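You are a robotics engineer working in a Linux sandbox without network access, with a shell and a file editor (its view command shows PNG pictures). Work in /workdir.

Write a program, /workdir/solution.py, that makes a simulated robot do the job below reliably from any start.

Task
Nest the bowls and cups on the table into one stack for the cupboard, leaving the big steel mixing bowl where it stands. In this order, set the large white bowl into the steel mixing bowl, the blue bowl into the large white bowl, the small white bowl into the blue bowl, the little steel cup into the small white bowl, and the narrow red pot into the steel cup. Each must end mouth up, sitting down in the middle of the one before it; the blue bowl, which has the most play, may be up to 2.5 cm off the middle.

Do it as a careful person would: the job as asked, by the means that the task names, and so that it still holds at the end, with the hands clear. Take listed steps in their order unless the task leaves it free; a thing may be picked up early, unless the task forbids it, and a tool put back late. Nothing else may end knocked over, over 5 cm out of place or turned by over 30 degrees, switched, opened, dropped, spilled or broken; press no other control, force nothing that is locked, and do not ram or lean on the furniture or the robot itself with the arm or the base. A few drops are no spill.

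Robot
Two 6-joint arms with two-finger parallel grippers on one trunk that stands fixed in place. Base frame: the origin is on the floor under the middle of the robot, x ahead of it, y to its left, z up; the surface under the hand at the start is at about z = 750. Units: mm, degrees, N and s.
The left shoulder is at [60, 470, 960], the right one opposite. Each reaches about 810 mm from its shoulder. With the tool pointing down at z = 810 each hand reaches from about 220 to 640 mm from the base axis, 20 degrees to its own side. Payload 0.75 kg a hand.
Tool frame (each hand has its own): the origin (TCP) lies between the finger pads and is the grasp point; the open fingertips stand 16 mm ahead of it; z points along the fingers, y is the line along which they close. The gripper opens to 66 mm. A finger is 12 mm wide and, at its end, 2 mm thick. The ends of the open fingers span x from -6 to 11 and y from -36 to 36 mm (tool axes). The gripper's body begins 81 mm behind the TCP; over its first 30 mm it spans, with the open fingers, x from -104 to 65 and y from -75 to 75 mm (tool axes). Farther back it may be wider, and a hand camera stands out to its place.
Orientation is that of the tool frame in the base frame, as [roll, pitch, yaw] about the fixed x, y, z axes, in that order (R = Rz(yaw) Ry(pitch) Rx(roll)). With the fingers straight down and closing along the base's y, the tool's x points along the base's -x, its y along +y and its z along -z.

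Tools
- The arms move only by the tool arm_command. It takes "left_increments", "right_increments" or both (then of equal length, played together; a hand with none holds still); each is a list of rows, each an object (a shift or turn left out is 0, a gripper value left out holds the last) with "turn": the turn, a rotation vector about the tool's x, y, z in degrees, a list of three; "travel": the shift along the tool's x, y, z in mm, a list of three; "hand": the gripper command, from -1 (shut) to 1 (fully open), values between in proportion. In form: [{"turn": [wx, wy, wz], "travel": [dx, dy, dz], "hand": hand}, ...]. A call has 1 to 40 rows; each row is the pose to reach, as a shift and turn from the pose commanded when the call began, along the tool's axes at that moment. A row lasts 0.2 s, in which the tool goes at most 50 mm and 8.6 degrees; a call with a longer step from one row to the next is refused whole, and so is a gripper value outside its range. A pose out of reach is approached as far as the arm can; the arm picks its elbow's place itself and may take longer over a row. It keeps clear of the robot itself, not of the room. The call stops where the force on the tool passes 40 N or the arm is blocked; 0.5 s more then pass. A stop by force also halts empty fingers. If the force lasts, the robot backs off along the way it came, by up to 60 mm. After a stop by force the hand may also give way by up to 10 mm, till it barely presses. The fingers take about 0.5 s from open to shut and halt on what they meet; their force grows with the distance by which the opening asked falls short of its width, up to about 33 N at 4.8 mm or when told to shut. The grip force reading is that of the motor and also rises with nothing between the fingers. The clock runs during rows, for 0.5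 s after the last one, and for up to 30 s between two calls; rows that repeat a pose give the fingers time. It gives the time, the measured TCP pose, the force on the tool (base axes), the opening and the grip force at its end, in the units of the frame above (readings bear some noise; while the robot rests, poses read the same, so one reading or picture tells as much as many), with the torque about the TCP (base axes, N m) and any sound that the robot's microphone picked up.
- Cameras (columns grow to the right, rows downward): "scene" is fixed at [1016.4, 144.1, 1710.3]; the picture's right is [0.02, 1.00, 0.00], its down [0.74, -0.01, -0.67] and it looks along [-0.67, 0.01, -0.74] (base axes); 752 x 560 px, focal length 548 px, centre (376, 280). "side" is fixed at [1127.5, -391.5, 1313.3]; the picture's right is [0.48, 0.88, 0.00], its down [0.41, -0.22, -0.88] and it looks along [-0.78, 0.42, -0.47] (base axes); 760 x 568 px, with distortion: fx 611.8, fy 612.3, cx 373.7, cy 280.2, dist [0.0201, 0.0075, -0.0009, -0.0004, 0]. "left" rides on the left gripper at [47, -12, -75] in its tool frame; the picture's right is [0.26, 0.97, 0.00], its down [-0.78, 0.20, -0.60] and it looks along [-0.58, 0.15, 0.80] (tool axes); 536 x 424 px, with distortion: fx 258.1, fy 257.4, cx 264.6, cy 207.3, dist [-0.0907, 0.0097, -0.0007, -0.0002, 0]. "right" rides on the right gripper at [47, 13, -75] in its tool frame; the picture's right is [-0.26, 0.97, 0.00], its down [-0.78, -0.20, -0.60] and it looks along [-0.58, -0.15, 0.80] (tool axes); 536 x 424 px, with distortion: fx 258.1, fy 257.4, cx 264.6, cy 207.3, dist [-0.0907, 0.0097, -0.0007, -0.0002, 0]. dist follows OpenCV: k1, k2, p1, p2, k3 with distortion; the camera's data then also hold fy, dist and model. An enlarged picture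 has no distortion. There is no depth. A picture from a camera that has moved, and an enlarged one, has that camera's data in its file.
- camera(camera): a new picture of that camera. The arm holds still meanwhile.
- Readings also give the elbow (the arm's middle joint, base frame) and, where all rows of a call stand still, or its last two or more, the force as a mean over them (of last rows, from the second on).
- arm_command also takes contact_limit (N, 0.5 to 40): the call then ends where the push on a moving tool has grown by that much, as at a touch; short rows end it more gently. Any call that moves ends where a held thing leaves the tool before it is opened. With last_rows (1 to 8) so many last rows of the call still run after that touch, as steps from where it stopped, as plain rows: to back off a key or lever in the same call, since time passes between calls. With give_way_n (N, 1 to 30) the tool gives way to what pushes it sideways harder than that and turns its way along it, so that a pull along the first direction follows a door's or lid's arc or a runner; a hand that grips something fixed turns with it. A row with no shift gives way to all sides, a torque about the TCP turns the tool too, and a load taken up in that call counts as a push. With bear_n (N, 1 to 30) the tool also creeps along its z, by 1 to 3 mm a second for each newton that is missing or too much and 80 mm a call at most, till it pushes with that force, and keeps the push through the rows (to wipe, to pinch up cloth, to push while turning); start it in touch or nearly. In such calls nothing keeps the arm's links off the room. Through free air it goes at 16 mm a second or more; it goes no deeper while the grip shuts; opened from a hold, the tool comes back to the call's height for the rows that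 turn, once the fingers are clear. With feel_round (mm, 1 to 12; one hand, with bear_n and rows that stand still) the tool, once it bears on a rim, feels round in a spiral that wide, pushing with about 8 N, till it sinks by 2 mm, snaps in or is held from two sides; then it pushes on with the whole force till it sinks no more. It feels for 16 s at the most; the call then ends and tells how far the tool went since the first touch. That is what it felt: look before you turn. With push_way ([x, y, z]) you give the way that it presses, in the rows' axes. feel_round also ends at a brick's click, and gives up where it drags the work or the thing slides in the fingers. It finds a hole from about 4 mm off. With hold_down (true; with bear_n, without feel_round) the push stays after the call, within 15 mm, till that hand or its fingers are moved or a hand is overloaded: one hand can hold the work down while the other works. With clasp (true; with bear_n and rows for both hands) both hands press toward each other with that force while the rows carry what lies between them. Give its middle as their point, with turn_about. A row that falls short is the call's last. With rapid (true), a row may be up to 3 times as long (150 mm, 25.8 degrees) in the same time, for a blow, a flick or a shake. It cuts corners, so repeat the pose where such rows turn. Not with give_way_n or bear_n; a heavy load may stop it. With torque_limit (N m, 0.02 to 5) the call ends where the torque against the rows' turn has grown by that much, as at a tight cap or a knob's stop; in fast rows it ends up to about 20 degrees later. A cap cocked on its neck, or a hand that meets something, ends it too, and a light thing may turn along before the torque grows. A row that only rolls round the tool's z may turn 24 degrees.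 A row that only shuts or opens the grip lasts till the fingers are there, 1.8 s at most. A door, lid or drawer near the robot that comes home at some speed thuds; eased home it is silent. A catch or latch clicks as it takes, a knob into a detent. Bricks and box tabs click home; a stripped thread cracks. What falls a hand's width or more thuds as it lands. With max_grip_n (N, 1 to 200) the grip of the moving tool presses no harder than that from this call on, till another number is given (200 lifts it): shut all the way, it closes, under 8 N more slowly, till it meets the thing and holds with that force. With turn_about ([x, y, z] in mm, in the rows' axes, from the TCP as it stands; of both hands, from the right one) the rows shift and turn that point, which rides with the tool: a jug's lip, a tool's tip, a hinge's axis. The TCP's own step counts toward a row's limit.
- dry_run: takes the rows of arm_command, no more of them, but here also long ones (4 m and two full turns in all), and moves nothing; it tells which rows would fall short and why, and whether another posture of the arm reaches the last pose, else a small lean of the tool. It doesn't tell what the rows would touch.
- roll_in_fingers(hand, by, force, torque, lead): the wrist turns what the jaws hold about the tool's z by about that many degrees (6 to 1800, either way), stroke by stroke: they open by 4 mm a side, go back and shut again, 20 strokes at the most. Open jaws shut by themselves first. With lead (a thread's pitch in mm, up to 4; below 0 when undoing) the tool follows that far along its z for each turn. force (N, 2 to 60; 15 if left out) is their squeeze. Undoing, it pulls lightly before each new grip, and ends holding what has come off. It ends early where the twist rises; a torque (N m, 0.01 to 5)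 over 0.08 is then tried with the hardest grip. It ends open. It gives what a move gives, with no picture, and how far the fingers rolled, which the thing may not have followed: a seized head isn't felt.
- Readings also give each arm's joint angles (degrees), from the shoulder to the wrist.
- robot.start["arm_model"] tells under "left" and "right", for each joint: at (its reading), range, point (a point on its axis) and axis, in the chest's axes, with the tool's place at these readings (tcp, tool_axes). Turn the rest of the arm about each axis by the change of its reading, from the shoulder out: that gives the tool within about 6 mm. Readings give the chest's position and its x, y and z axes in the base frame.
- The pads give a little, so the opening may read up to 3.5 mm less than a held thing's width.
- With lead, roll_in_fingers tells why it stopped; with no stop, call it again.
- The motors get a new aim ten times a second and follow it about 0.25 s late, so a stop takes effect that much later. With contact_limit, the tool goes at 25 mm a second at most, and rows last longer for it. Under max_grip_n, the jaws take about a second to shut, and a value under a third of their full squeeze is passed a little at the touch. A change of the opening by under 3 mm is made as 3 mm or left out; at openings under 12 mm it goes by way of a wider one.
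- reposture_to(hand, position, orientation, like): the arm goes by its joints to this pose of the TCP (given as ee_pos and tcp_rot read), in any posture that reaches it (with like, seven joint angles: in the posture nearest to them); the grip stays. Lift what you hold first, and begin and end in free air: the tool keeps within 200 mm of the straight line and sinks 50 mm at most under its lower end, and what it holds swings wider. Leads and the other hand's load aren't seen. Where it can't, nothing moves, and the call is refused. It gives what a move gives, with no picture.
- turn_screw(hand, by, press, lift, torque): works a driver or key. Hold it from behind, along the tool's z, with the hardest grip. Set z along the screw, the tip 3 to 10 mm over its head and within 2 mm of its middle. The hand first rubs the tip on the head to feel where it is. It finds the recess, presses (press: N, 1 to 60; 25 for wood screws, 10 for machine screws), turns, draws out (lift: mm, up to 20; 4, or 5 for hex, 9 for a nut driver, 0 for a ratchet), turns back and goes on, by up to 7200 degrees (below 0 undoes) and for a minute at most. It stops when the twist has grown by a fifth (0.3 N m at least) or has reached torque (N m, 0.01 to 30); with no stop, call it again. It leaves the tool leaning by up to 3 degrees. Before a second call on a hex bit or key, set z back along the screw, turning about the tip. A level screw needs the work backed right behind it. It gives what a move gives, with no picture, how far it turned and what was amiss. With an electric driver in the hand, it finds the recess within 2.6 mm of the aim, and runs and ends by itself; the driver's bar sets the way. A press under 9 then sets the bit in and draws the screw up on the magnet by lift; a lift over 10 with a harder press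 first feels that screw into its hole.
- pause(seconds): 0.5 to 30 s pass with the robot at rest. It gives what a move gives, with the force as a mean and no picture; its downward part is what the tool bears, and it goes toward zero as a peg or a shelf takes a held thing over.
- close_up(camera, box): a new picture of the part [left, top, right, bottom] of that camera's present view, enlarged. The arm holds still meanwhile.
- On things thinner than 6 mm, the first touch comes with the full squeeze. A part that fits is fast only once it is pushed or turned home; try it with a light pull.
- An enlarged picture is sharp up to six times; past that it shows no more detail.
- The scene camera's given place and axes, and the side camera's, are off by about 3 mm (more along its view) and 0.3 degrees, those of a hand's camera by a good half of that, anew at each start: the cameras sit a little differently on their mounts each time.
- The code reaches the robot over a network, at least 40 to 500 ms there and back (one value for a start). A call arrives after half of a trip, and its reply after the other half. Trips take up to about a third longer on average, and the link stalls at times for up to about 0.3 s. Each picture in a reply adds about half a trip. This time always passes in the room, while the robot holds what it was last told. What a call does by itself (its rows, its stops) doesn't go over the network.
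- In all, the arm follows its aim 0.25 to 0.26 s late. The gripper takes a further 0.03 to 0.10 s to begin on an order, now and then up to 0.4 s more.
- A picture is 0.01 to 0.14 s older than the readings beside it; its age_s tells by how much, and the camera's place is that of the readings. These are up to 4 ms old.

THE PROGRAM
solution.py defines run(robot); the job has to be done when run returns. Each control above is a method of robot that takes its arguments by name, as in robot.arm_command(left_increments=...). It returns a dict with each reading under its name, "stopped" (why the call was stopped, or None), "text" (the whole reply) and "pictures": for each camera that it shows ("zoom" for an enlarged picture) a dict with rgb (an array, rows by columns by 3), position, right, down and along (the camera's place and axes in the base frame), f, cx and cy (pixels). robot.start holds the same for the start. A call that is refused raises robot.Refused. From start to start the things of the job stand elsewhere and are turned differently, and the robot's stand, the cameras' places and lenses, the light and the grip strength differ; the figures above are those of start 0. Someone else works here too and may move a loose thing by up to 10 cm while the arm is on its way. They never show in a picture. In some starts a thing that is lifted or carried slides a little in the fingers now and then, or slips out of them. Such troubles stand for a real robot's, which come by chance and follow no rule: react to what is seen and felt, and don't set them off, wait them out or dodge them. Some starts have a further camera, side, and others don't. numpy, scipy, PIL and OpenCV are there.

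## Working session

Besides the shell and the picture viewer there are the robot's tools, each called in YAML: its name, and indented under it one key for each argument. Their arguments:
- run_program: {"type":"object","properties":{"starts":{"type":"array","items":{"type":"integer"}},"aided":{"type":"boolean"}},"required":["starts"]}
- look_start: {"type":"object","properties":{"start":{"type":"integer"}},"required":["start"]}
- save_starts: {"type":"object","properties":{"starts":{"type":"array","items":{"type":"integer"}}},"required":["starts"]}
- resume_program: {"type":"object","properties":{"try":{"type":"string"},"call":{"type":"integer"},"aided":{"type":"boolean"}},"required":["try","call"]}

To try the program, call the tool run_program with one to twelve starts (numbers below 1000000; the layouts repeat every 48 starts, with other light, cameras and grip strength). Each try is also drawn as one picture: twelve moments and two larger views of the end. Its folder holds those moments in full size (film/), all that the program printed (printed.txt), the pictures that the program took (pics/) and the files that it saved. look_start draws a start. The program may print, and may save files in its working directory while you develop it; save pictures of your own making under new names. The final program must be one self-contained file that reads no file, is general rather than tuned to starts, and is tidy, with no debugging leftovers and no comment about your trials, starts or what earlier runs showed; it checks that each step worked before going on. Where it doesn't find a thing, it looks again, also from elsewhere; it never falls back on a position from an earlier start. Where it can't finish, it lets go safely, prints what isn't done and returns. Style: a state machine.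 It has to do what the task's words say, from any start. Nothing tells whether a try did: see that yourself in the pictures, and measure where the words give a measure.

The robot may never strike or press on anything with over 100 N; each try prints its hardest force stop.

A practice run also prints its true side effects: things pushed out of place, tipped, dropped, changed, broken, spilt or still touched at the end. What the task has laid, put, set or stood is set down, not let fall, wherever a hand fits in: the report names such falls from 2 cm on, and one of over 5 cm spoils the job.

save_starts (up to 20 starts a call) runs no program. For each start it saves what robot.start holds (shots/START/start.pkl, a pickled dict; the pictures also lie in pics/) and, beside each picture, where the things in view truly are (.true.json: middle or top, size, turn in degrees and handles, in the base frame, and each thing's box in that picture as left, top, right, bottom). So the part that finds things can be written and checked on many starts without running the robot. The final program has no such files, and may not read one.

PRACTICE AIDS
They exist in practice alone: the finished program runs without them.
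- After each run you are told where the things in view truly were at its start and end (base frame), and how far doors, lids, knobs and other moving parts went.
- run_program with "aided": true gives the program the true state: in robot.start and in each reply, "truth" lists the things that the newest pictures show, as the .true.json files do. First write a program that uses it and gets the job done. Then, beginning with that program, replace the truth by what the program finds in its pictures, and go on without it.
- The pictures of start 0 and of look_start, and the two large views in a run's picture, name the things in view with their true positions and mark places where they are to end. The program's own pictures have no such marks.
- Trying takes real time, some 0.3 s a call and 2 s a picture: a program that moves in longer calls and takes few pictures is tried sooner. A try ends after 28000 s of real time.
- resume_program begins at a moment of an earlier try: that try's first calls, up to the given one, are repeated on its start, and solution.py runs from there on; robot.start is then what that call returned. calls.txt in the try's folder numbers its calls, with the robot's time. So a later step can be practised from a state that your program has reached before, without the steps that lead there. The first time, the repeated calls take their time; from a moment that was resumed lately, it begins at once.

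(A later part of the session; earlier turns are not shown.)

```bash
cd /workdir && cat src/d_plan.py
```

```text
# ------------------------------------------------------------------- planning

STACK_TOP = TABLE_Z + MIXING_BOWL.height
CARRY_Z = STACK_TOP + 28     # of a carried vessel's foot
TRAVEL_Z = STACK_TOP + 70    # of the TCP of an empty hand
SHELF_EDGE_X, SHELF_TOP_Z = 175.0, 838.0    # the robot's own shelf, which bears the arms
OPENING, LOOSENED = 30.0, 13.0              # finger gaps to take a wall, and to let it go
MOST_LACK = 14.0                            # of reach, that leaning a vessel on its seat may make up for

BODY = np.array([(x, y, -81) for x in (-30, 0, 30) for y in range(-75, 76, 15)]
                + [(x, y, z) for x, z in ((54, -70), (65, -84), (-50, -105), (-70, -104), (-87, -98), (-104, -92))
                   for y in (-22, 0, 22)], float)
FINGER_BACK = np.array([[np.interp(-z, -np.array(FINGER)[:, 0], np.array(FINGER)[:, column]) for column in (edge, 3)] + [z]
                        for z in range(-58, 3, 4) for edge in (1, 2)])


def clearance(tool, rims, gap):
    """Room round the hand's body and round its fingers, from these vessels, the table and the robot's stand."""
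    fingers = apply(tool, np.vstack([(FINGER_BACK + [0, gap / 2, 0]) * [1, side, 1] for side in (1, -1)]))
    body = apply(tool, BODY)
    x, y, z = np.vstack([body, fingers]).T
    from_base = np.hypot(x - SHOULDER[0], np.abs(y) + SHOULDER[1])
    fixed = [np.hypot(np.maximum(beside, 0), np.maximum(above, 0)).min()
             for beside, above in ((x - SHELF_EDGE_X, z - SHELF_TOP_Z), (from_base - 115, z - SHELF_TOP_Z - 12),
                                   (from_base - 85, z - SHOULDER[2]), (0 * x, z - TABLE_Z))]
    return (min(fixed + [rim.distance(body, tool[:3, 3]) for rim in rims]),
            min([rim.distance(fingers, tool[:3, 3]) for rim in rims], default=np.inf))


@dataclass(frozen=True, eq=False)
class Pinch:
    """A way to take a vessel by its wall."""
    arm: Arm
    outward: np.ndarray    # from the vessel's middle toward the fingers
    swing: float           # degrees by which the fingers slant along the wall, which adds reach
    bite: float

    def wall(self, rim):
        """The pinched point of the rim, and the axes of a hand that points straight down the wall."""
        vessel = rim.vessel
        outward = unit(self.outward - (self.outward @ rim.axis) * rim.axis)
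        down = -unit(rim.axis + np.tan(np.radians(vessel.lean)) * outward)
        along = self.arm.side * np.cross(outward, rim.axis)
        return pose(np.column_stack([along, np.cross(down, along), down]),
                    rim.centre + (0.985 * vessel.radius - vessel.lip / 2) * outward)

    def tool(self, rim, clear=None):
        """The tool pose that holds the rim or, with clear, has its fingertips that far over it."""
        slant = turn(1, self.swing)
        tips = np.array([0.6 * self.bite * np.tan(np.radians(self.swing)), 0, self.bite if clear is None else -clear])
        return self.wall(rim) @ pose(slant, tips - FINGER[0][0] * slant[:, 2])

    def lookout(self, rim):
        """Where the hand stops on its way to look at the vessel."""
        tool = self.tool(rim, clear=20)
        return self.arm.raised(tool, max(TRAVEL_Z - tool[2, 3], 70) * UP)


def seat_in(container, vessel):
    """The rim of a vessel that sits in the middle of the container."""
    return Rim(vessel, container.foot + (vessel.seat + vessel.height) * container.axis, container.axis)


def entry_height(vessel):
    """From this height over its seat down, a vessel has to be on the container's axis."""
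    return STEEL_CUP.height + 12 if vessel is RED_POT else 45


def carried_to(tool, held, goal, spin=0.0, rock=0.0):
    """The tool pose that brings the held rim to the goal.

    It is turned least from the given pose, then spun about the goal's axis, and then rocked
    on the far edge of the vessel's foot, which draws the outer finger off the container's wall.
    The foot is set short of the middle by as much as it slides when the vessel rocks back.
    """
    rim = held.moved(tool)
    upright = Rotation.align_vectors([goal.axis], [rim.axis])[0]
    rotation = (Rotation.from_rotvec(spin * goal.axis, degrees=True) * upright).as_matrix()
    there = pose(rotation, goal.centre - rotation @ rim.centre) @ tool
    hinge = unit(np.cross(there[:3, 3] - goal.centre, goal.axis))
    edge = goal.foot + goal.vessel.outline[0][1] * np.cross(hinge, goal.axis) + 20 * goal.axis
    return twist(np.r_[0, 0, 0, rock * hinge], edge) @ there


def strain(arm, tools, room):
    """A cost for working at these poses with this much room round the hand; infinite where it can't be done."""
    joints = np.array([arm.joints_for(tool) for tool in tools])
    body_room, finger_room = room
    if joint_room(joints) < 0 or body_room < 4 or finger_room < -8:
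        return np.inf
    return (max(52 - joints[:, 2].min(), 0) ** 2 / 15 + max(joints[:, 2].max() - 155, 0)
            + max(25 - joints[:, 4].min(), 0) + max(10 - joint_room(joints), 0) * 2
            + np.abs(joints[:, 3]).max() / 10 + max(30 - body_room, 0) ** 2 / 10 + max(9 - finger_room, 0) ** 2)


@dataclass(frozen=True, eq=False)
class Setting:
    """A way to set a held vessel on its seat."""
    cost: float
    tool: np.ndarray
    rock: float
    short: float    # mm that it has to stop over the seat, where the hand fits in no further


def plan_setting(arm, tool, held, seat, rims):
    """The best setting, or None."""
    options, vessel = [], seat.vessel
    for short in (0, 5, 10):
        for spin in range(-180, 180, 8):
            for rock in np.linspace(0, vessel.rock, 7 if vessel.rock else 1):
                level = shifted(carried_to(tool, held, seat, spin, rock), short * seat.axis)
                lack = np.linalg.norm(arm.span(level)) - FULL_REACH
                if lack > MOST_LACK:
                    break
                there = arm.leant(level, seat.foot, FULL_REACH)
                joints = arm.joints_for(there)
                if joint_room(joints) < 0:
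                    break
                cost = (strain(arm, [there], clearance(there, rims, LOOSENED))
                        + abs(joints[5] + 90) / 10 + rock + 16 * short + 3 * max(lack, 0))
                if np.isfinite(cost):
                    options.append(Setting(cost, there, rock, short))
        if any(setting.cost < 16 * (short + 5) for setting in options):
            break
    return min(options, key=lambda setting: setting.cost, default=None)


def pinch_options(arm, swing, bite, rim, seat, others):
    """Costs and pinches, round the rim, that take the vessel to its seat."""
    vessel, outward = rim.vessel, seat.spokes(1)[0]
    sample = Pinch(arm, outward, swing, bite).tool(seat)
    drooping = seat.moved(twist(np.r_[0, 0, 0, (-1 if vessel.narrow else 3) * np.cross(outward, seat.axis)], sample[:3, 3]))
    setting = plan_setting(arm, sample, drooping.moved(np.linalg.inv(sample)), seat, others)
    if setting is None:
        return
    final = arm.joints_for(setting.tool)
    cost = setting.cost + 0.5 * abs(swing - (24 if vessel.narrow else 0)) + 5 * vessel.weight * (vessel.bite - bite)
    for outward in rim.spokes(36):
        pinch = Pinch(arm, outward, swing, bite)
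        tool = pinch.tool(rim)
        joints = arm.joints_for(tool)
        if joint_room(joints) >= 0:
            total = (cost + strain(arm, [tool, pinch.tool(rim, clear=30)], clearance(tool, others, OPENING))
                     + abs(final[5] - joints[5]) / 30)
            if np.isfinite(total) and joint_room(leg(joints, final, 60)) >= 0:
                yield total, pinch


def plan_pinch(arms, rim, seat, rims):
    """The best way to take this vessel to its seat, or None. It bites less deep only where room is short."""
    others = [other for other in rims if other.vessel is not rim.vessel]
    near = [arm for arm in arms if np.linalg.norm((rim.centre * [1, -arm.side, 1] - SHOULDER)[:2]) < 780]
    options = [(np.inf, None)]
    for bite in (rim.vessel.bite, rim.vessel.bite - 6):
        options += [option for arm in near for swing in range(0, 43, 6)
                    for option in pinch_options(arm, swing, bite, rim, seat, others)]
        cost, pinch = min(options, key=lambda option: option[0])
        if cost < 70:
            break
    return pinch
```

```bash
cd /workdir && cat src/e_job.py
```

```text
# -------------------------------------------------------------------- the job

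WORK_MIDDLE, WORK_SPAN = (480.0, 0.0), (310, 520)
FIXED_CAMERA_DOUBT = np.diag([4, 4, 4, 0.35, 0.35, 0.35])
MOST_TROUBLES = 8    # with one vessel
MOST_RESEATS = 4
MOST_TILT = 7.0      # degrees, of a vessel that has just been set in


class Job:
    """The state machine. Each state is a method that returns the next state."""

    def __init__(self, robot):
        self.robot = robot
        self.arms = [Arm(robot, hand) for hand in HANDS]
        self.fixed_cameras = [name for name in ("scene", "side") if name in robot.start["pictures"]]
        self.scene = View(robot.start["pictures"]["scene"])
        self.seeming_rise = 0.0    # by so much the scene camera shows the large bowl too high
        self.rims = {}             # where each vessel that is not in a hand was last seen
        self.homes = {}            # where on the table each was taken from
        self.level = 1             # so many vessels make up the stack
        self.troubles, self.reseats = {vessel: 0 for vessel in STACK}, 0
        self.arm, self.pinch, self.setting = self.arms[0], None, None
        self.making_way = False    # the vessel in hand comes out, so that one under it can be set right

    def run(self):
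        state = self.prepare
        while state:
            try:
                state = state()
            except (Trouble, self.robot.Refused) as trouble:
                print(f"{state.__name__}: {trouble}")
                state = self.after_trouble(state)

    def after_trouble(self, state):
        if state == self.give_up:
            return self.report
        self.troubles[self.vessel] += 1
        return self.give_up if self.troubles[self.vessel] > MOST_TROUBLES else self.recover

    @property
    def vessel(self):
        return STACK[min(self.level, len(STACK) - 1)]

    @property
    def known(self):
        return list(self.rims.values())

    @property
    def carried(self):
        return [arm.load for arm in self.arms if arm.held]

    @property
    def seat(self):
        return seat_in(self.rims[STACK[self.level - 1]], self.vessel)

    # ---- seeing

    def align(self, view, pivot, doubt):
        """Correct the view's camera by the rims in it, and follow vessels that have been moved.

        Gives the vessels seen and the covariance of the correction.
        """
        given = view.frame
        for again in (True, False):
            view.frame = given
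            motion, covariance = fit_rims(view, self.known, self.carried, pivot, doubt)
            view.frame = np.linalg.inv(twist(motion, pivot)) @ given
            marks = {rim.vessel: support(view, rim, self.known + self.carried) for rim in self.known}
            seen = [vessel for vessel, (share, borne) in marks.items() if share > 0.1 and borne > 0.6]
            missing = [vessel for vessel, (share, borne) in marks.items() if share > 0.25 and borne <= 0.6]
            if sum(marks[vessel][0] for vessel in seen) < 0.15:
                view.frame, seen = given, []
            if not (again and self.follow(view, missing, seen)):
                break
        for vessel in seen:
            if marks[vessel][0] > 0.45 and vessel in STACK[self.level:]:
                self.rims[vessel] = refit(view, self.rims[vessel], self.known + self.carried, [1, 1, 0, 0, 0, 0])
        return seen, covariance

    def follow(self, view, missing, seen):
        """Look round for vessels that are not where they were. Tells whether any was found."""
        stack, moved = STACK[:self.level], False
        if any(vessel in seen for vessel in stack):
            missing = [vessel for vessel in missing if vessel not in stack]
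        for vessel in missing:
            if vessel in stack[1:]:
                continue
            found, merit = search(view, self.rims[vessel], self.known + self.carried, (135, 135))
            if merit > 0.65:
                offset = (found.centre - self.rims[vessel].centre) * [1, 1, 0]
                for member in stack if vessel in stack else [vessel]:
                    self.rims[member] = self.rims[member].moved(pose(np.eye(3), offset))
                moved = True
        return moved

    def room_view(self, picture):
        view = View(picture)
        for arm in self.arms:
            view.mask_limb(arm.limb, 130)
        return view

    def look_from_room(self, camera="scene"):
        view = self.room_view(self.robot.camera(camera=camera)["pictures"][camera])
        return view, self.align(view, view.eye, FIXED_CAMERA_DOUBT)[0]

    def look_closely(self, rims):
        """An enlarged picture of these rims from the scene camera."""
        rings = self.scene.project(np.vstack([rim.centre + (rim.vessel.radius + 25) * rim.spokes(24) for rim in rims]))
        middle, half = (rings.max(0) + rings.min(0)) / 2, np.maximum(np.ptp(rings, axis=0) / 2, [72, 54])
        box = np.clip([middle - half, middle + half], 0, self.scene.size).astype(int)
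        return self.room_view(self.robot.close_up(camera="scene", box=box.ravel().tolist())["pictures"]["zoom"])

    def measure_stack(self, vessels):
        """Fit these rims one by one in an enlarged picture. Gives it and the vessels that it bears out."""
        view, seen = self.look_closely([self.rims[MIXING_BOWL]] + self.carried), []
        for vessel in vessels:
            rim, tilt = self.rims[vessel], 0 if vessel is MIXING_BOWL else 5 if vessel.narrow else 1.5
            rim = refit_from_afar(view, rim, self.known + self.carried, rim.foot, 7, tilt)[0]
            if rim:
                self.rims[vessel] = rim
                seen.append(vessel)
        return view, seen

    def look(self, arm):
        """A picture from a hand: tells where the hand, what it holds and the vessels round it are."""
        view, tool = arm.view(), arm.tool
        held_seen = arm.held and self.find_held(view, arm)
        before, sensitivity = arm.pose_doubt()
        seen, after = self.align(view, tool[:3, 3], np.linalg.cholesky(before))
        if seen:
            motion = motion_between(tool, view.frame @ np.linalg.inv(arm.camera_mount))
            arm.learn(motion, after, before, sensitivity)
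        return view, seen + ([arm.held.vessel] if held_seen else [])

    def find_held(self, view, arm):
        """Fit the held vessel, which may have slid in the fingers. Tells whether enough of it shows."""
        tool = arm.tool
        doubt = np.kron(np.eye(2), tool[:3, :3]) * [2, 1.5, 2.5, 3, 4, 5]
        fits = []
        for scale in (1, 2.5):
            rim = refit(view, arm.load, [], scale * doubt, tool[:3, 3])
            fits.append((*support(view, rim, []), rim))
            if fits[-1][1] > 0.85:
                break
        share, borne, rim = max(fits, key=lambda fit: fit[1])
        if borne > 0.6:
            arm.held = rim.moved(np.linalg.inv(tool))
        return borne > 0.6 and share > 0.3

    def watch_load(self, over_stack=False):
        """See how the held vessel hangs; where the hand's camera shows too little, from the scene camera."""
        arm, seen = self.arm, self.look(self.arm)[1]
        if self.vessel in seen and (not over_stack or any(vessel in seen for vessel in STACK[:self.level])):
            return
        view, seen = self.measure_stack(STACK[:self.level]) if over_stack else (self.look_closely(self.carried), [])
        if over_stack and not seen:
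            raise Trouble("the stack is not where it was")
        pinched = arm.tool[:3, 3]
        rim, rise = refit_from_afar(view, arm.load, self.known, pinched, 10, 3)
        if rim is None:
            raise Trouble(f"the {self.vessel.name} does not hang as it should")
        if self.vessel is LARGE_BOWL:
            rim = view.along_sight(rim, rise - self.seeming_rise)
        # A tilt is laid to the vessel's swinging in the fingers, a shift to the arm.
        tilt = Rotation.align_vectors([rim.axis], [arm.load.axis])[0].as_rotvec(degrees=True)
        arm.held = arm.load.moved(np.linalg.inv(arm.tool) @ twist(np.r_[0, 0, 0, tilt], pinched))
        arm.errors[9:12] += rim.centre - arm.load.centre

    def search_table(self, view):
        """Add the vessels that this view shows standing on the table."""
        for vessel in (*STACK[:4], RED_POT, STEEL_CUP):
            if vessel not in self.rims:
                anywhere = Rim(vessel, np.r_[WORK_MIDDLE, TABLE_Z + vessel.height], UP)
                found, merit = search(view, anywhere, self.known, WORK_SPAN)
                if merit > 0.6:
                    self.rims[vessel] = replace(found, centre=np.r_[found.centre[:2], anywhere.centre[2]])

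    # ---- moving

    def raise_hand(self, arm):
        if arm.tool[2, 3] < TRAVEL_Z - 10:
            arm.move(arm.raised(arm.tool, (TRAVEL_Z - arm.tool[2, 3]) * UP), pace=20)
        arm.get_in_step()

    def raise_load(self):
        arm = self.arm
        if arm.load.foot[2] < CARRY_Z - 5:
            arm.move(arm.raised(arm.tool, (CARRY_Z - arm.load.foot[2]) * UP), pace=14)
        arm.get_in_step()

    def park(self, arm):
        if np.abs(arm.joints - PARKED).max() > 6:
            self.raise_hand(arm)
            arm.go(PARKED, 40, OPENING)

    def overlook(self, arm, joints):
        """Look down on the table from this posture, with the fingers out of the way, and park again."""
        self.raise_hand(arm)
        arm.go(joints, 40, gap=66)
        view, seen = self.look(arm)
        self.park(arm)
        return view, seen

    def over_seat(self, height):
        """The tool pose that has the held vessel this far over its seat."""
        arm, seat, setting = self.arm, self.seat, self.setting
        seated = carried_to(setting.tool, arm.held, seat, rock=setting.rock)
        return arm.raised(shifted(seated, setting.short * seat.axis), height * seat.axis)

    def let_go(self):
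        """Open just enough to free the wall, and draw the fingers off it."""
        arm = self.arm
        arm.take_load(None)
        arm.set_gap(LOOSENED)
        away = -(arm.tool[:3, :3] @ turn(1, -self.pinch.swing))[:, 2]
        arm.move(arm.raised(arm.tool, (self.pinch.bite + 15) * away), pace=5)

    def misfit(self):
        """The lowest vessel of the stack that does not sit upright in the middle of the one under it, or None."""
        for container, vessel in zip(STACK, STACK[1:self.level]):
            rim, on_top = self.rims[vessel], vessel is STACK[self.level - 1] and vessel is not RED_POT
            off = self.rims[container].cylindrical((rim.centre + rim.foot) / 2)[1]
            if off > vessel.play or rim.tilt > (1 if on_top else 1.5) * MOST_TILT:
                return vessel
        return None

    # ---- the states

    def prepare(self):
        """Let each hand find out where it truly is, and take both out of the scene camera's way."""
        self.search_table(self.scene)
        for arm in self.arms:
            self.overlook(arm, OVERLOOKS[0])
        return self.survey

    def survey(self):
        """Find every vessel, from the room's cameras or else from the hands."""
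        for camera in self.fixed_cameras:
            if camera == "scene" or len(self.rims) < len(STACK):
                self.search_table(self.look_from_room(camera)[0])
        if self.vessel in self.homes and self.vessel not in self.rims:
            self.rims[self.vessel] = self.seat
            if self.measure_stack([self.vessel])[1]:
                self.level += 1
                return self.inspect
            del self.rims[self.vessel]
        for joints in OVERLOOKS:
            for arm in self.arms:
                if len(self.rims) < len(STACK):
                    self.search_table(self.overlook(arm, joints)[0])
        for vessel in STACK[:self.level + 1]:
            if vessel not in self.rims:
                self.troubles[self.vessel] += MOST_TROUBLES // 2
                raise Trouble(f"the {vessel.name} is nowhere to be seen")
        return self.choose

    def choose(self):
        """Pick the hand and the pinch for the next vessel."""
        rim = self.rims[self.vessel]
        if self.vessel is LARGE_BOWL:
            self.seeming_rise = refit_from_afar(self.look_closely([rim]), rim, self.known, rim.centre, 7, 0.3)[1]
        self.pinch = plan_pinch(self.arms, rim, self.seat, self.known)
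        if self.pinch is None:
            raise Trouble(f"no hand can bring the {self.vessel.name} to the stack")
        self.arm = self.pinch.arm
        return self.approach

    def approach(self):
        """Bring the open fingers astride the wall, looking again at each stage."""
        arm, pinch, vessel = self.arm, self.pinch, self.vessel
        planned = self.rims[vessel].centre
        arm.move(pinch.lookout(self.rims[vessel]), pace=40, gap=OPENING)
        for clear in (16, None, None, None, None):
            if vessel not in self.look(arm)[1]:
                del self.rims[vessel]
            if vessel not in self.rims or np.linalg.norm(self.rims[vessel].centre - planned) > 20:
                raise Trouble(f"the {vessel.name} is not where it was")
            goal = pinch.tool(self.rims[vessel], clear)
            miss = motion_between(arm.tool, goal)
            if np.linalg.norm(miss[:3]) < 3 and abs(miss[2]) < 1.8:
                break
            arm.move(goal, pace=12 if clear is None else 20, within=1.8 if clear is None else 4)
        if distance_between(arm.tool, goal) > 4:
            raise Trouble(f"the fingers do not get astride the wall of the {vessel.name}")
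        return self.grip

    def grip(self):
        """Shut the fingers; the opening that is left tells that the wall is between them."""
        arm, rim = self.arm, self.rims.pop(self.vessel)
        if self.rims[MIXING_BOWL].cylindrical(rim.centre)[1] > MIXING_BOWL.radius:
            self.homes[self.vessel] = rim
        arm.take_load(rim.moved(np.linalg.inv(arm.tool)))
        arm.set_gap(0)
        self.look(arm)
        return self.lift

    def lift(self):
        """Raise the vessel to carrying height and see how it hangs."""
        self.raise_load()
        self.watch_load()
        return self.put_back if self.making_way else self.carry

    def carry(self):
        """Bring the vessel over the stack, in a way that leaves the hand room to set it in."""
        arm = self.arm
        self.setting = plan_setting(arm, arm.tool, arm.held, self.seat, self.known)
        if self.setting is None:
            self.making_way = True
            raise Trouble(f"the {self.vessel.name} cannot be set in as it is held")
        arm.move(self.over_seat(CARRY_Z - self.seat.foot[2]), pace=25)
        return self.lower

    def lower(self):
        """Go down the container's axis by stages, centring at each."""
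        arm = self.arm
        self.look_from_room()
        self.look(arm)
        for height, pace, within in ((entry_height(self.vessel), 15, 3), (6, 6, self.vessel.aim)):
            for _ in range(3):
                if distance_between(self.over_seat(0), self.setting.tool) > 10:
                    raise Trouble("the stack or the load has shifted")
                arm.move(self.over_seat(height), pace, within)
                self.watch_load(over_stack=True)
                if distance_between(arm.tool, self.over_seat(height)) < 1.5 * within:
                    break
        return self.release

    def release(self):
        """Set the vessel down, and let go once it is seen to have got there."""
        arm = self.arm
        for depth in (3, 6):
            arm.move(self.over_seat(-depth), pace=4)
            self.look(arm)
            if motion_between(self.over_seat(0), arm.tool)[2] < depth + 1:
                self.rims[self.vessel] = self.seat
                self.level += 1
                self.let_go()
                return self.inspect
        raise Trouble(f"the {self.vessel.name} does not go down on its seat")

    def put_back(self):
        """Set the held vessel down on a free place that a vessel has been taken from."""
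        arm, vessel = self.arm, self.vessel
        places = [Rim(vessel, rim.foot + vessel.height * UP, UP) for rim in [self.homes[vessel], *self.homes.values()]
                  if rim.vessel.radius >= vessel.radius and all(
                      other.cylindrical(rim.centre)[1] > other.vessel.radius + vessel.radius for other in self.known)]
        settings = (plan_setting(arm, arm.tool, arm.held, place, self.known) for place in places)
        tool = next((setting.tool for setting in settings if setting), self.pinch.tool(self.homes[vessel]))
        self.raise_load()
        for height, pace in ((CARRY_Z - TABLE_Z, 25), (15, 15), (-3, 4)):
            arm.move(arm.raised(tool, height * UP), pace)
            self.look(arm)
        self.let_go()
        return self.inspect

    def inspect(self):
        """With the hands clear, measure the stack. A vessel that does not sit right is taken up again."""
        for arm in self.arms:
            self.park(arm)
        self.look_from_room()
        top, self.making_way = STACK[self.level - 1], False
        if top not in self.measure_stack(STACK[:self.level])[1] and top is not MIXING_BOWL:
            if top not in self.overlook(self.arm, OVERLOOKS[1])[1]:
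                del self.rims[top]
                self.level -= 1
                raise Trouble(f"the {top.name} is not in the stack")
        misfit = self.misfit()
        if misfit and self.reseats < MOST_RESEATS:
            seat = seat_in(self.rims[STACK[self.level - 2]], top)
            if plan_pinch(self.arms, self.rims[top], seat, self.known):
                print(f"the {misfit.name} does not sit right; taking the {top.name} up again")
                self.level, self.reseats, self.making_way = self.level - 1, self.reseats + 1, misfit is not top
        if self.level == len(STACK):
            return self.report
        return self.choose if self.vessel in self.rims else self.survey

    def recover(self):
        """Go on with what is still in the fingers; else clear the hands and look at everything anew."""
        arm = self.arm
        arm.read(self.robot.pause(seconds=1))
        if arm.held and arm.pinching:
            return self.lift if self.troubles[self.vessel] % 3 else self.put_back
        if arm.gap < LOOSENED + 4:
            self.let_go()
        for arm in self.arms:
            self.park(arm)
        return self.inspect if MIXING_BOWL in self.rims else self.survey

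    def give_up(self):
        """Set down what is held and take the hands clear."""
        if self.arm.held and self.arm.pinching:
            self.put_back()
        elif self.arm.gap < LOOSENED + 4:
            self.let_go()
        for arm in self.arms:
            self.park(arm)
        return self.report

    def report(self):
        left, misfit = STACK[self.level:], self.misfit()
        if left:
            print("Not done: not in the stack: " + ", ".join(vessel.name for vessel in left))
        if misfit:
            print(f"Not done: the {misfit.name} does not sit upright in the middle of the vessel under it")
        if not left and not misfit:
            print("Done: all five are nested in the steel mixing bowl")


def run(robot):
    Job(robot).run()
```

```bash
cd /workdir && cat debug.py && cat build.sh && cat ed.py && cat dev.py && cat t_plan.py && cat t_tau.py
```

```text
# ======================= development only =======================
import pickle as _pk, time as _time
np.set_printoptions(precision=1, suppress=True, linewidth=250)
_N = dict(zip(STACK, ['steel mixing bowl', 'serving bowl', 'fruit bowl', 'cereal bowl', 'dosing cup', 'spoon pot']))
_F = dict(zip(STACK, ['mixing bowl', 'serving bowl', 'fruit bowl', 'bowl', 'grinder cup', None]))
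_out = open('dbg.txt', 'w'); _print = print
def _say(*a):
    import re
    _print(re.sub(r'\[ ', '[', re.sub(r' +', ' ', ' '.join(str(x) for x in a))), file=_out, flush=True)
def print(*a):
    _print(str(a[0])[:110]); _say('!!', *a)
class _Log:
    def __init__(s, robot):
        s.r = robot; s.start = robot.start; s.Refused = robot.Refused; s.f = open('log.pkl', 'wb'); s.tag = ''; s.n = 0; s.clock = 0; s.T = {}; s.fresh = {}
        s.dump('start', {}, robot.start)
    def dump(s, n, k, o):
        s.fresh = {(t['name'], 'centre' in t): t for t in o.get('truth', [])}; s.T.update(s.fresh); s.clock = o.get('clock', s.clock)
        if 'left_contact_force' in o: s.F = {h: round(np.linalg.norm(o[h + '_contact_force'])) for h in HANDS}
        o = dict(o); o['pictures'] = {c: dict(p, rgb=cv2.imencode('.jpg', p['rgb'], [cv2.IMWRITE_JPEG_QUALITY, 97, cv2.IMWRITE_JPEG_SAMPLING_FACTOR, cv2.IMWRITE_JPEG_SAMPLING_FACTOR_444])[1]) for c, p in o['pictures'].items()}
        _pk.dump((n, s.tag, k, o), s.f); s.f.flush()
        extra = [l for l in o['text'].split('\n') if not l.startswith(('clock', 'left_', 'right_', 'chest', 'taken', 'stops so far')) and 'joints allow' not in l and 'of its own' not in l]
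        if extra: _say('   TEXT', s.n, n, extra)
    def __getattr__(s, n):
        def call(**k):
            o = getattr(s.r, n)(**k); s.n += 1; s.dump(n, k, o); return o
        return call
def _cmp(log, rim, T=None):
    T = T or log.fresh
    t = T.get((_N[rim.vessel], True))
    mid = rim.centre - rim.axis * rim.vessel.height / 2
    txt = f'mid {mid} ax {np.degrees(rim.axis[:2])}'
    if t:
        txt += f" err {mid - t['centre']} T.tilt {t['tilt']}"
        f = T.get((_F[rim.vessel], False))
        if f and t['tilt']: txt += f" {np.degrees(unit(np.array(t['centre']) - f['top'])[:2]).round()}"
    return txt
def _draw(view, rims, name):
    im = np.ascontiguousarray(view.rgb[:, :, ::-1].clip(0, 255).astype(np.uint8))
    for r in rims:
        for e in contours(view, r, rims)[:1]:
            for u in e.pixels: cv2.circle(im, (int(u[0] * 16), int(u[1] * 16)), 14, (0, 255, 0), -1, cv2.LINE_AA, 4)
    cv2.imwrite(name, im)
def _patch():
    look = Job.look
    def look2(s, arm, *a, **k):
        before = arm.errors.copy(); t = _time.process_time()
        _pk.dump(('state', s.robot.tag, dict(hand=arm.hand, level=s.level, rims=[(STACK.index(r.vessel), r.centre, r.axis) for r in s.known], held=arm.held and (STACK.index(arm.held.vessel), arm.held.centre, arm.held.axis), errors=before, cov=arm.covariance.copy(), gap=arm.gap, looked=arm.looked_from), {'pictures': {}}), s.robot.f)
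        view, seen = look(s, arm, *a, **k)
        rims = s.known + ([arm.held.moved(arm.tool)] if arm.held else [])
        su = ' '.join(f'{STACK.index(r.vessel)}:{a:.1f}/{b:.2f}' for r in rims for a, b in [support(view, r, rims)] if a > 0.05)
        _say(f' {s.robot.n} look', arm.hand[0], 'corr', motion_between(arm.true_pose(arm.joints, before), arm.tool), su, f'{_time.process_time() - t:.1f}s')
        if arm.held: _say('      held', arm.held.centre, np.degrees(arm.held.axis[:2]), 'gap', arm.gap, _cmp(s.robot, rims[-1]))
        _draw(view, rims, f'v{s.robot.n:03d}_{s.robot.tag}.jpg')
        return view, seen
    Job.look = look2
    lc = Job.look_closely
    def lc2(s, *a, **k):
        s.closeup = lc(s, *a, **k); return s.closeup
    Job.look_closely = lc2
    watch = Job.watch_load
    def watch2(s, *a, **k):
        n = s.robot.n
        try: watch(s, *a, **k)
        finally:
            if s.robot.n > n + 1 and hasattr(s, 'closeup'):
                rims = s.known + s.carried; _draw(s.closeup, rims, f'v{s.robot.n:03d}_afar.jpg')
                _say(f' {s.robot.n} afar', '%.1f/%.2f' % support(s.closeup, s.arm.load, rims), _cmp(s.robot, s.arm.load))
    Job.watch_load = watch2
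    go = Arm.go
    def go2(s, goal, *a, **k):
        try:
            go(s, goal, *a, **k)
        finally: _say(f' {s.robot.n} go', s.hand[0], s.tool[:3, 3].round(), s.joints.round(), 'miss', motion_between(s.as_read(goal), s.as_read(s.joints)), 'F', s.robot.F[s.hand])
    Arm.go = go2
    import functools
    def wrap(name):
        f = getattr(Job, name)
        @functools.wraps(f)
        def g(s):
            s.robot.tag = name; _say(f'== {name} {s.vessel.name} call {s.robot.n} t={s.robot.clock}')
            r = f(s)
            if name == 'choose' and s.pinch: _say('   pinch', s.arm.hand, s.pinch.swing, s.pinch.bite, s.pinch.outward)
            if name == 'carry': _say('   setting', round(s.setting.cost), s.setting.rock, s.setting.short)
            if name == 'inspect':
                v = s.closeup; rims = [s.rims[x] for x in STACK if x in s.rims and np.hypot(*(s.rims[x].centre - s.rims[STACK[0]].centre)[:2]) < 120]
                _draw(v, rims, f'v{s.robot.n:03d}_inspect.jpg')
                for x in rims:
                    t = s.robot.T.get((_N[x.vessel], True))
                    _say('   STACK', x.vessel.name[:9], '%.1f/%.2f' % support(v, x, rims), _cmp(s.robot, x, s.robot.T), t and t['centre'])
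            return r
        setattr(Job, name, g)
    names = list(Job.__dict__); names = names[names.index('prepare'):names.index('give_up') + 1]
    for name in names: wrap(name)
_patch()
def run(robot):
    Job(_Log(robot)).run()
#!/bin/bash
cd /workdir
if [ "$1" = final ]; then cat src/*.py > solution.py; else cat src/*.py debug.py $2 > solution.py; fi
python3 -m py_compile solution.py && wc -l solution.py
def edit(p, pairs):
    s=open(p).read()
    for a,b in pairs:
        assert s.count(a)==1,(p,a,s.count(a))
        s=s.replace(a,b)
    open(p,'w').write(s)
def tail(p, marker, text):
    s=open(p).read(); open(p,'w').write(s[:s.index(marker)]+text)
import glob
from util import *
from mont import mont
import types,sys
_m=types.ModuleType('sol'); sys.modules['sol']=_m
exec(compile(''.join(open(f).read() for f in sorted(glob.glob('/workdir/src/*.py'))),'sol','exec'),_m.__dict__)
globals().update({k:v for k,v in _m.__dict__.items() if not k.startswith('__')})
np.set_printoptions(precision=2,suppress=True,linewidth=200)
def true_rims(T): return [Rim(v,np.r_[T[n]['centre'][:2],T[n]['foot_top_z'][0]+v.height],UP) for v,n in zip(STACK,NAMES)]
def draw(view,rims,obst=(),col=(0,255,0),im=None,s=2):
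    if im is None:
        im=cv2.resize(view.rgb[:,:,::-1].clip(0,255).astype(np.uint8),None,fx=s,fy=s,interpolation=cv2.INTER_CUBIC)
    for r in rims:
        for e in contours(view,r,list(rims)+list(obst)):
            if e.worth<1: continue
            for u in (e.pixels+0.5)*s-0.5: cv2.circle(im,(int(u[0]*16),int(u[1]*16)),24,col,-1,cv2.LINE_AA,4)
    return im
def pics(run):
    """call number -> (tag, picture, state before, truth)"""
    out={}; n=-1; st=None
    for name,tag,k,o in readlog(run):
        if name=='state': st=k; continue
        n+=1
        for c,p in o['pictures'].items():
            p=dict(p,rgb=cv2.imdecode(p['rgb'],1))
            if n==0: out['start_'+c]=p
            else: out[n]=(tag,p,st if c in HANDS else None,o.get('truth'),c)
        if n==0: out['start']=dict(o,pictures={c:out['start_'+c] for c in o['pictures']})
    return out
class FakeRobot:
    def __init__(s,P): s.start=P['start']; s.P=P
    def camera(s,camera): return {'pictures':{camera:s.pic}}
def restore(P,n):
    tag,p,st,truth,c=P[n]
    r=FakeRobot(P); r.pic=p
    job=Job(r); arm=job.arms[HANDS.index(st['hand'])]; job.arm=arm
    job.level=st['level']; job.rims={STACK[i]:Rim(STACK[i],c,a) for i,c,a in st['rims']}
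    arm.errors=st['errors'].copy(); arm.covariance=st['cov'].copy(); arm.gap=st['gap']; arm.looked_from=st['looked']
    arm.held=st['held'] and Rim(STACK[st['held'][0]],*st['held'][1:])
    return job,arm
from dev import *
import time
class R: pass
off=np.array([float(x) for x in os.environ.get('OFF','0,0').split(',')]+[0])
for i in map(int,sys.argv[1:]):
    s,T=load(i); r=R(); r.start=s; arms=[Arm(r,h) for h in HANDS]; rims=true_rims(T); rims[0]=replace(rims[0],centre=rims[0].centre+off); t=time.time(); out=f'{i} {rims[0].centre[:2]}\n'
    for k in range(1,6):
        seat=seat_in(rims[k-1],STACK[k]); p=plan_pinch(arms,rims[k],seat,rims); oth=rims[:k]+rims[k+1:]
        if not p: out+=f'   {k} NONE\n'
        else:
            tool=p.tool(rims[k]); 
            w=p.wall(rims[k]); droop=rims[k].moved(twist(np.r_[0,0,0,(3 if k<4 else -2)*np.cross(p.outward,UP)],tool[:3,3]))
            S=plan_setting(p.arm,tool,droop.moved(np.linalg.inv(tool)),seat,oth)
            out+=f'   {k} {p.arm.hand[0]} sw{p.swing} b{p.bite} {p.arm.joints_for(tool).astype(int)} cl{np.round(clearance(tool,oth,30))} -> '+(f'{p.arm.joints_for(S.tool).astype(int)} cl{np.round(clearance(S.tool,oth,13))} rock{S.rock:.1f} sh{S.short} c{S.cost:.0f}\n' if S else 'NO SETTING\n')
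        rims[k]=seat
    import re; print(re.sub(' +',' ',out),round(time.time()-t,1),end=' | ')
from dev import *
def taus(run):
    prev={}; n=-1; held={}; out=[]
    for name,tag,k,o in readlog(run):
        if name=='state':
            held[k['hand']]=k['held'][0] if k['held'] else 0; continue
        n+=1
        for h in HANDS:
            if h+'_joint angles' in o:
                q=np.delete(o[h+'_joint angles'],2)
                if (h+'_increments' in k or name=='pause' or k.get('hand')==h) and h in prev:
                    F=np.array(o[h+'_contact_force']); M=np.array(o[h+'_torque'])
                    R=Rot.from_euler('xyz',o[h+'_tcp_rot'],degrees=True).as_matrix(); T=pose(R,o[h+'_ee_pos'])
                    if h=='left': m=np.diag([1,-1,1,1]); T=m@T@m; F=F*[1,-1,1]; M=M*[-1,1,-1]
                    j=inverse(T); J=np.array([motion_between(T,forward(j+0.01*e))*100 for e in np.eye(6)])
                    tau=J[:,:3]@F*57.3/1000+J[:,3:]@M
                    out.append(dict(run=run[-7:],n=n,name=name,tag=tag,h=h[0],j=j,q=q,dq=q-prev[h],F=F,tau=tau,held=held.get(h,0) if o[h+'_finger_gap']<11 else 0,stop=bool(o['stopped'])))
                prev[h]=q
    return out
if __name__=='__main__':
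    rows=[r for run in sys.argv[1:] for r in taus(run)]
    pickle.dump(rows,open('/tmp/tau.pkl','wb'))
```

```bash
cd /workdir && ls runs | tail -30; cat runs/017_start28/printed.txt | head -40; cat runs/017_start28/dbg.txt | cut -c1-220 | head -90; du -sh runs; df -h . | tail -1
```

```text
010_start2
010_start26
010_start9
011_start1
011_start2
011_start26
011_start5
012_start5
013_start5
014_start0
015_start0
016_start2
016_start26
016_start39
016_start41
017_start10
017_start11
017_start28
017_start40
017_start6
017_start7
017_start74
017_start8
018_start28
019_start28
020_start28
021_start28
022_start10
023_start10
024_start10
lower: stopped in row 5 (left hand): the force on the tool passed its limit at 40 N (the readings are from aft
lift: stopped in row 4 (left hand): the force on the tool passed its limit at 40 N (the readings are from afte
lift: stopped in row 5 (left hand): the force on the tool passed its limit at 40 N (the readings are from afte
put_back: stopped in row 3 (left hand): the force on the tool passed its limit at 40 N (the readings are from 
lift: stopped in row 5 (left hand): the force on the tool passed its limit at 40 N (the readings are from afte
lift: stopped in row 4 (left hand): the force on the tool passed its limit at 40 N (the readings are from afte
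put_back: stopped in row 4 (left hand): the force on the tool passed its limit at 40 N (the readings are from 
lift: stopped in row 3 (left hand): the force on the tool passed its limit at 40 N (the readings are from afte
lift: stopped in row 4 (left hand): the force on the tool passed its limit at 40 N (the readings are from afte
give_up: stopped in row 5 (left hand): the force on the tool passed its limit at 40 N (the readings are from a
Not done: not in the stack: large white bowl, blue bowl, small white bowl, steel cup, red pot
== prepare large white bowl call 0 t=0.0
 2 go l [292. 210. 1113.] [48. -0. 80. -0. 102. 48.] miss [-0.8 -0.7 1. 0. -0.2 -0. ] F 10
 3 look l corr [-6. -0.6 4. -1.8 -0.5 -0.8] 0:0.1/1.00 1:1.0/1.00 3:1.0/1.00 4:1.0/0.95 0.4s
 4 go l [287. 555. 1089.] [-20. -25. 110. 0. 90. -90.] miss [-0.8 0.1 0.3 -0.2 -0.2 -0.1] F 14
 6 go r [294. -213. 1114.] [48. -0. 80. -0. 102. 48.] miss [0.8 -1.7 1.5 -0. -0.2 -0.1] F 11
 7 look r corr [-4.4 2. 3.1 0.7 -0.8 -0.5] 0:0.4/0.52 2:1.0/1.00 3:0.4/1.00 5:1.0/0.97 4:1.0/1.00 0.9s
 8 go r [287. -554. 1088.] [-20. -25. 110. -0. 90. -90.] miss [0.8 -0.4 0.5 -0.2 -0.2 0. ] F 14
== survey large white bowl call 8 t=23.0
== choose large white bowl call 9 t=23.0
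 pinch left 24 35 [-0.2 1. 0. ]
== approach large white bowl call 10 t=23.0
 11 go l [552. 320. 968.] [18. 17. 90. -3. 48. -148.] miss [-1.9 0.2 -1.4 0.1 0.1 0.3] F 17
 12 look l corr [1.7 4.3 -2.7 -0.5 -0.1 0.2] 0:0.3/0.67 1:0.6/1.00 3:0.4/1.00 0.3s
 13 go l [555. 318. 896.] [19. 22. 96. -5. 37. -146.] miss [0.7 -0.5 0.5 0.2 0.2 0.1] F 8
 14 look l corr [-0.5 -1.3 1. 0.5 -0.1 -0. ] 1:0.7/1.00 0.2s
 15 go l [557. 310. 846.] [19. 28. 97. -5. 30. -145.] miss [0.5 1.4 -0.4 0.4 0.3 -0.1] F 6
 16 look l corr [-0.5 -0.1 0.5 0. 0.1 -0. ] 1:0.2/1.00 0.1s
== grip large white bowl call 16 t=38.2
 18 look l corr [0. 0. 0. 0. 0. 0.] 1:0.1/1.00 0.1s
 held [-5.6 97. -5.9] [23.7 8.9] gap 4.3 mid [567.2 209.4 813.5] ax [0.2 3.7] err [0.2 -1.6 4.5] T.tilt 1 [-1. 1.]
== lift large white bowl call 18 t=40.1
 19 go l [557. 306. 994.] [19. 17. 84. -3. 54. -146.] miss [-0. -1.4 -0.6 -0. 0.3 -0.5] F 18
 20 look l corr [0. 0. 0. 0. 0. 0.] 1:0.1/0.89 0.2s
 held [-12.5 98.7 -1.5] [22.4 13.6] gap 4.6 mid [562.2 209.3 954. ] ax [0.4 -1.1] err [-0.8 -5.7 13. ] T.tilt 9 [1. -10.]
 21 afar 0.8/0.48 mid [558.7 225.9 935.6] ax [1.1 -8.5] err [-4.3 10.9 -5.4] T.tilt 9 [1. -10.]
== carry large white bowl call 21 t=44.0
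 22 go l [509. 44. 1013.] [49. 39. 45. -18. 67. -110.] miss [-0.7 -2.6 4. -0.4 -0.4 -0.5] F 6
 setting 18 9.0 0
== lower large white bowl call 22 t=51.5
 24 look l corr [0. 0. 0. 0. 0. 0.] 0:0.3/0.13 1:0.3/1.00 0.4s
 held [-17.6 95.9 11.8] [20.3 20.2] gap 4.6 mid [525.6 -49.8 970.5] ax [-5.4 -2. ] err [-1.4 13.2 -8.5] T.tilt 6 [-5. -1.]
 25 go l [519. 39. 916.] [49. 50. 42. -18. 68. -110.] miss [1.8 1.9 -0.5 0. -0.3 0.3] F 12
 26 look l corr [0. 0. 0. 0. 0. 0.] 0:0.1/0.00 1:0.3/1.00 0.2s
 held [-17.7 95.7 11.8] [20.2 20.1] gap 4.6 mid [532.5 -51.9 863.6] ax [-0.4 -7.3] err [-1.5 14.1 -8.4] T.tilt 7 [0. -7.]
 27 afar 0.8/0.83 mid [532.6 -62.6 870.4] ax [0.2 -7.5] err [-1.4 3.4 -1.6] T.tilt 7 [0. -7.]
 TEXT 28 arm_command ['stopped in row 5 (left hand): the force on the tool passed its limit at 40 N (the readings are from after the stop); the commanded pose is now the measured one']
 28 go l [517. 36. 918.] [48. 50. 42. -17. 69. -111.] miss [-0. -0.4 1.5 2. 1.8 -0. ] F 10
!! lower: stopped in row 5 (left hand): the force on the tool passed its limit at 40 N (the readings are from after the stop); the commanded pose is now the measured one
== recover large white bowl call 28 t=61.4
== lift large white bowl call 29 t=63.2
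 TEXT 30 arm_command ['stopped in row 4 (left hand): the force on the tool passed its limit at 40 N (the readings are from after the stop); the commanded pose is now the measured one']
 30 go l [516. 36. 914.] [48. 51. 42. -17. 70. -112.] miss [6.1 -7.8 -95.4 5.3 4.2 -0.6] F 28
!! lift: stopped in row 4 (left hand): the force on the tool passed its limit at 40 N (the readings are from after the stop); the commanded pose is now the measured one
== recover large white bowl call 30 t=64.7
== lift large white bowl call 31 t=66.5
 TEXT 32 arm_command ['stopped in row 5 (left hand): the force on the tool passed its limit at 40 N (the readings are from after the stop); the commanded pose is now the measured one']
 32 go l [515. 37. 912.] [48. 51. 42. -17. 70. -113.] miss [7.4 -8.1 -98.1 5.2 4.4 -0.5] F 27
!! lift: stopped in row 5 (left hand): the force on the tool passed its limit at 40 N (the readings are from after the stop); the commanded pose is now the measured one
== recover large white bowl call 32 t=68.1
== put_back large white bowl call 33 t=69.8
 TEXT 34 arm_command ['stopped in row 3 (left hand): the force on the tool passed its limit at 40 N (the readings are from after the stop); the commanded pose is now the measured one']
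 34 go l [515. 38. 909.] [48. 51. 42. -17. 70. -113.] miss [7.1 -8.2 -102.1 5.2 4.4 -0.6] F 24
!! put_back: stopped in row 3 (left hand): the force on the tool passed its limit at 40 N (the readings are from after the stop); the commanded pose is now the measured one
== recover large white bowl call 34 t=71.6
== lift large white bowl call 35 t=73.3
 TEXT 36 arm_command ['stopped in row 5 (left hand): the force on the tool passed its limit at 40 N (the readings are from after the stop); the commanded pose is now the measured one']
 36 go l [514. 39. 907.] [48. 51. 42. -17. 71. -114.] miss [7.7 -8.4 -104.8 5.5 4.6 -0.5] F 23
!! lift: stopped in row 5 (left hand): the force on the tool passed its limit at 40 N (the readings are from after the stop); the commanded pose is now the measured one
== recover large white bowl call 36 t=75.0
== lift large white bowl call 37 t=76.8
 TEXT 38 arm_command ['stopped in row 4 (left hand): the force on the tool passed its limit at 40 N (the readings are from after the stop); the commanded pose is now the measured one']
 38 go l [513. 40. 904.] [48. 51. 42. -18. 70. -114.] miss [7.9 -8.6 -108.8 5.5 4.5 -0.6] F 29
!! lift: stopped in row 4 (left hand): the force on the tool passed its limit at 40 N (the readings are from after the stop); the commanded pose is now the measured one
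== recover large white bowl call 38 t=78.2
== put_back large white bowl call 39 t=80.0
 TEXT 40 arm_command ['stopped in row 4 (left hand): the force on the tool passed its limit at 40 N (the readings are from after the stop); the commanded pose is now the measured one']
 40 go l [513. 40. 902.] [48. 51. 42. -18. 71. -115.] miss [8.4 -9.5 -111. 5.4 4.6 -0.5] F 19
!! put_back: stopped in row 4 (left hand): the force on the tool passed its limit at 40 N (the readings are from after the stop); the commanded pose is now the measured one
== recover large white bowl call 40 t=81.8
== lift large white bowl call 41 t=83.6
 TEXT 42 arm_command ['stopped in row 3 (left hand): the force on the tool passed its limit at 40 N (the readings are from after the stop); the commanded pose is now the measured one']
 42 go l [512. 42. 898.] [48. 51. 43. -18. 71. -115.] miss [7.6 -8.5 -115.5 5.8 4.8 -0.5] F 16
!! lift: stopped in row 3 (left hand): the force on the tool passed its limit at 40 N (the readings are from after the stop); the commanded pose is now the measured one
== recover large white bowl call 42 t=85.0
== lift large white bowl call 43 t=86.7
 TEXT 44 arm_command ['stopped in row 4 (left hand): the force on the tool passed its limit at 40 N (the readings are from after the stop); the commanded pose is now the measured one']
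 44 go l [511. 42. 897.] [48. 52. 43. -18. 71. -116.] miss [8.6 -10.2 -117.6 5.7 4.7 -0.5] F 14
!! lift: stopped in row 4 (left hand): the force on the tool passed its limit at 40 N (the readings are from after the stop); the commanded pose is now the measured one
== give_up large white bowl call 44 t=88.2
== put_back large white bowl call 44 t=88.2
 TEXT 45 arm_command ['stopped in row 5 (left hand): the force on the tool passed its limit at 40 N (the readings are from after the stop); the commanded pose is now the measured one']
 45 go l [510. 43. 896.] [49. 51. 43. -18. 71. -116.] miss [8.4 -9.6 -118.5 5.7 4.9 -0.2] F 8
!! give_up: stopped in row 5 (left hand): the force on the tool passed its limit at 40 N (the readings are from after the stop); the commanded pose is now the measured one
!! Not done: not in the stack: large white bowl, blue bowl, small white bowl, steel cup, red pot
1.3G	runs
/dev/vda        252G  3.1G   79G   4% /
```

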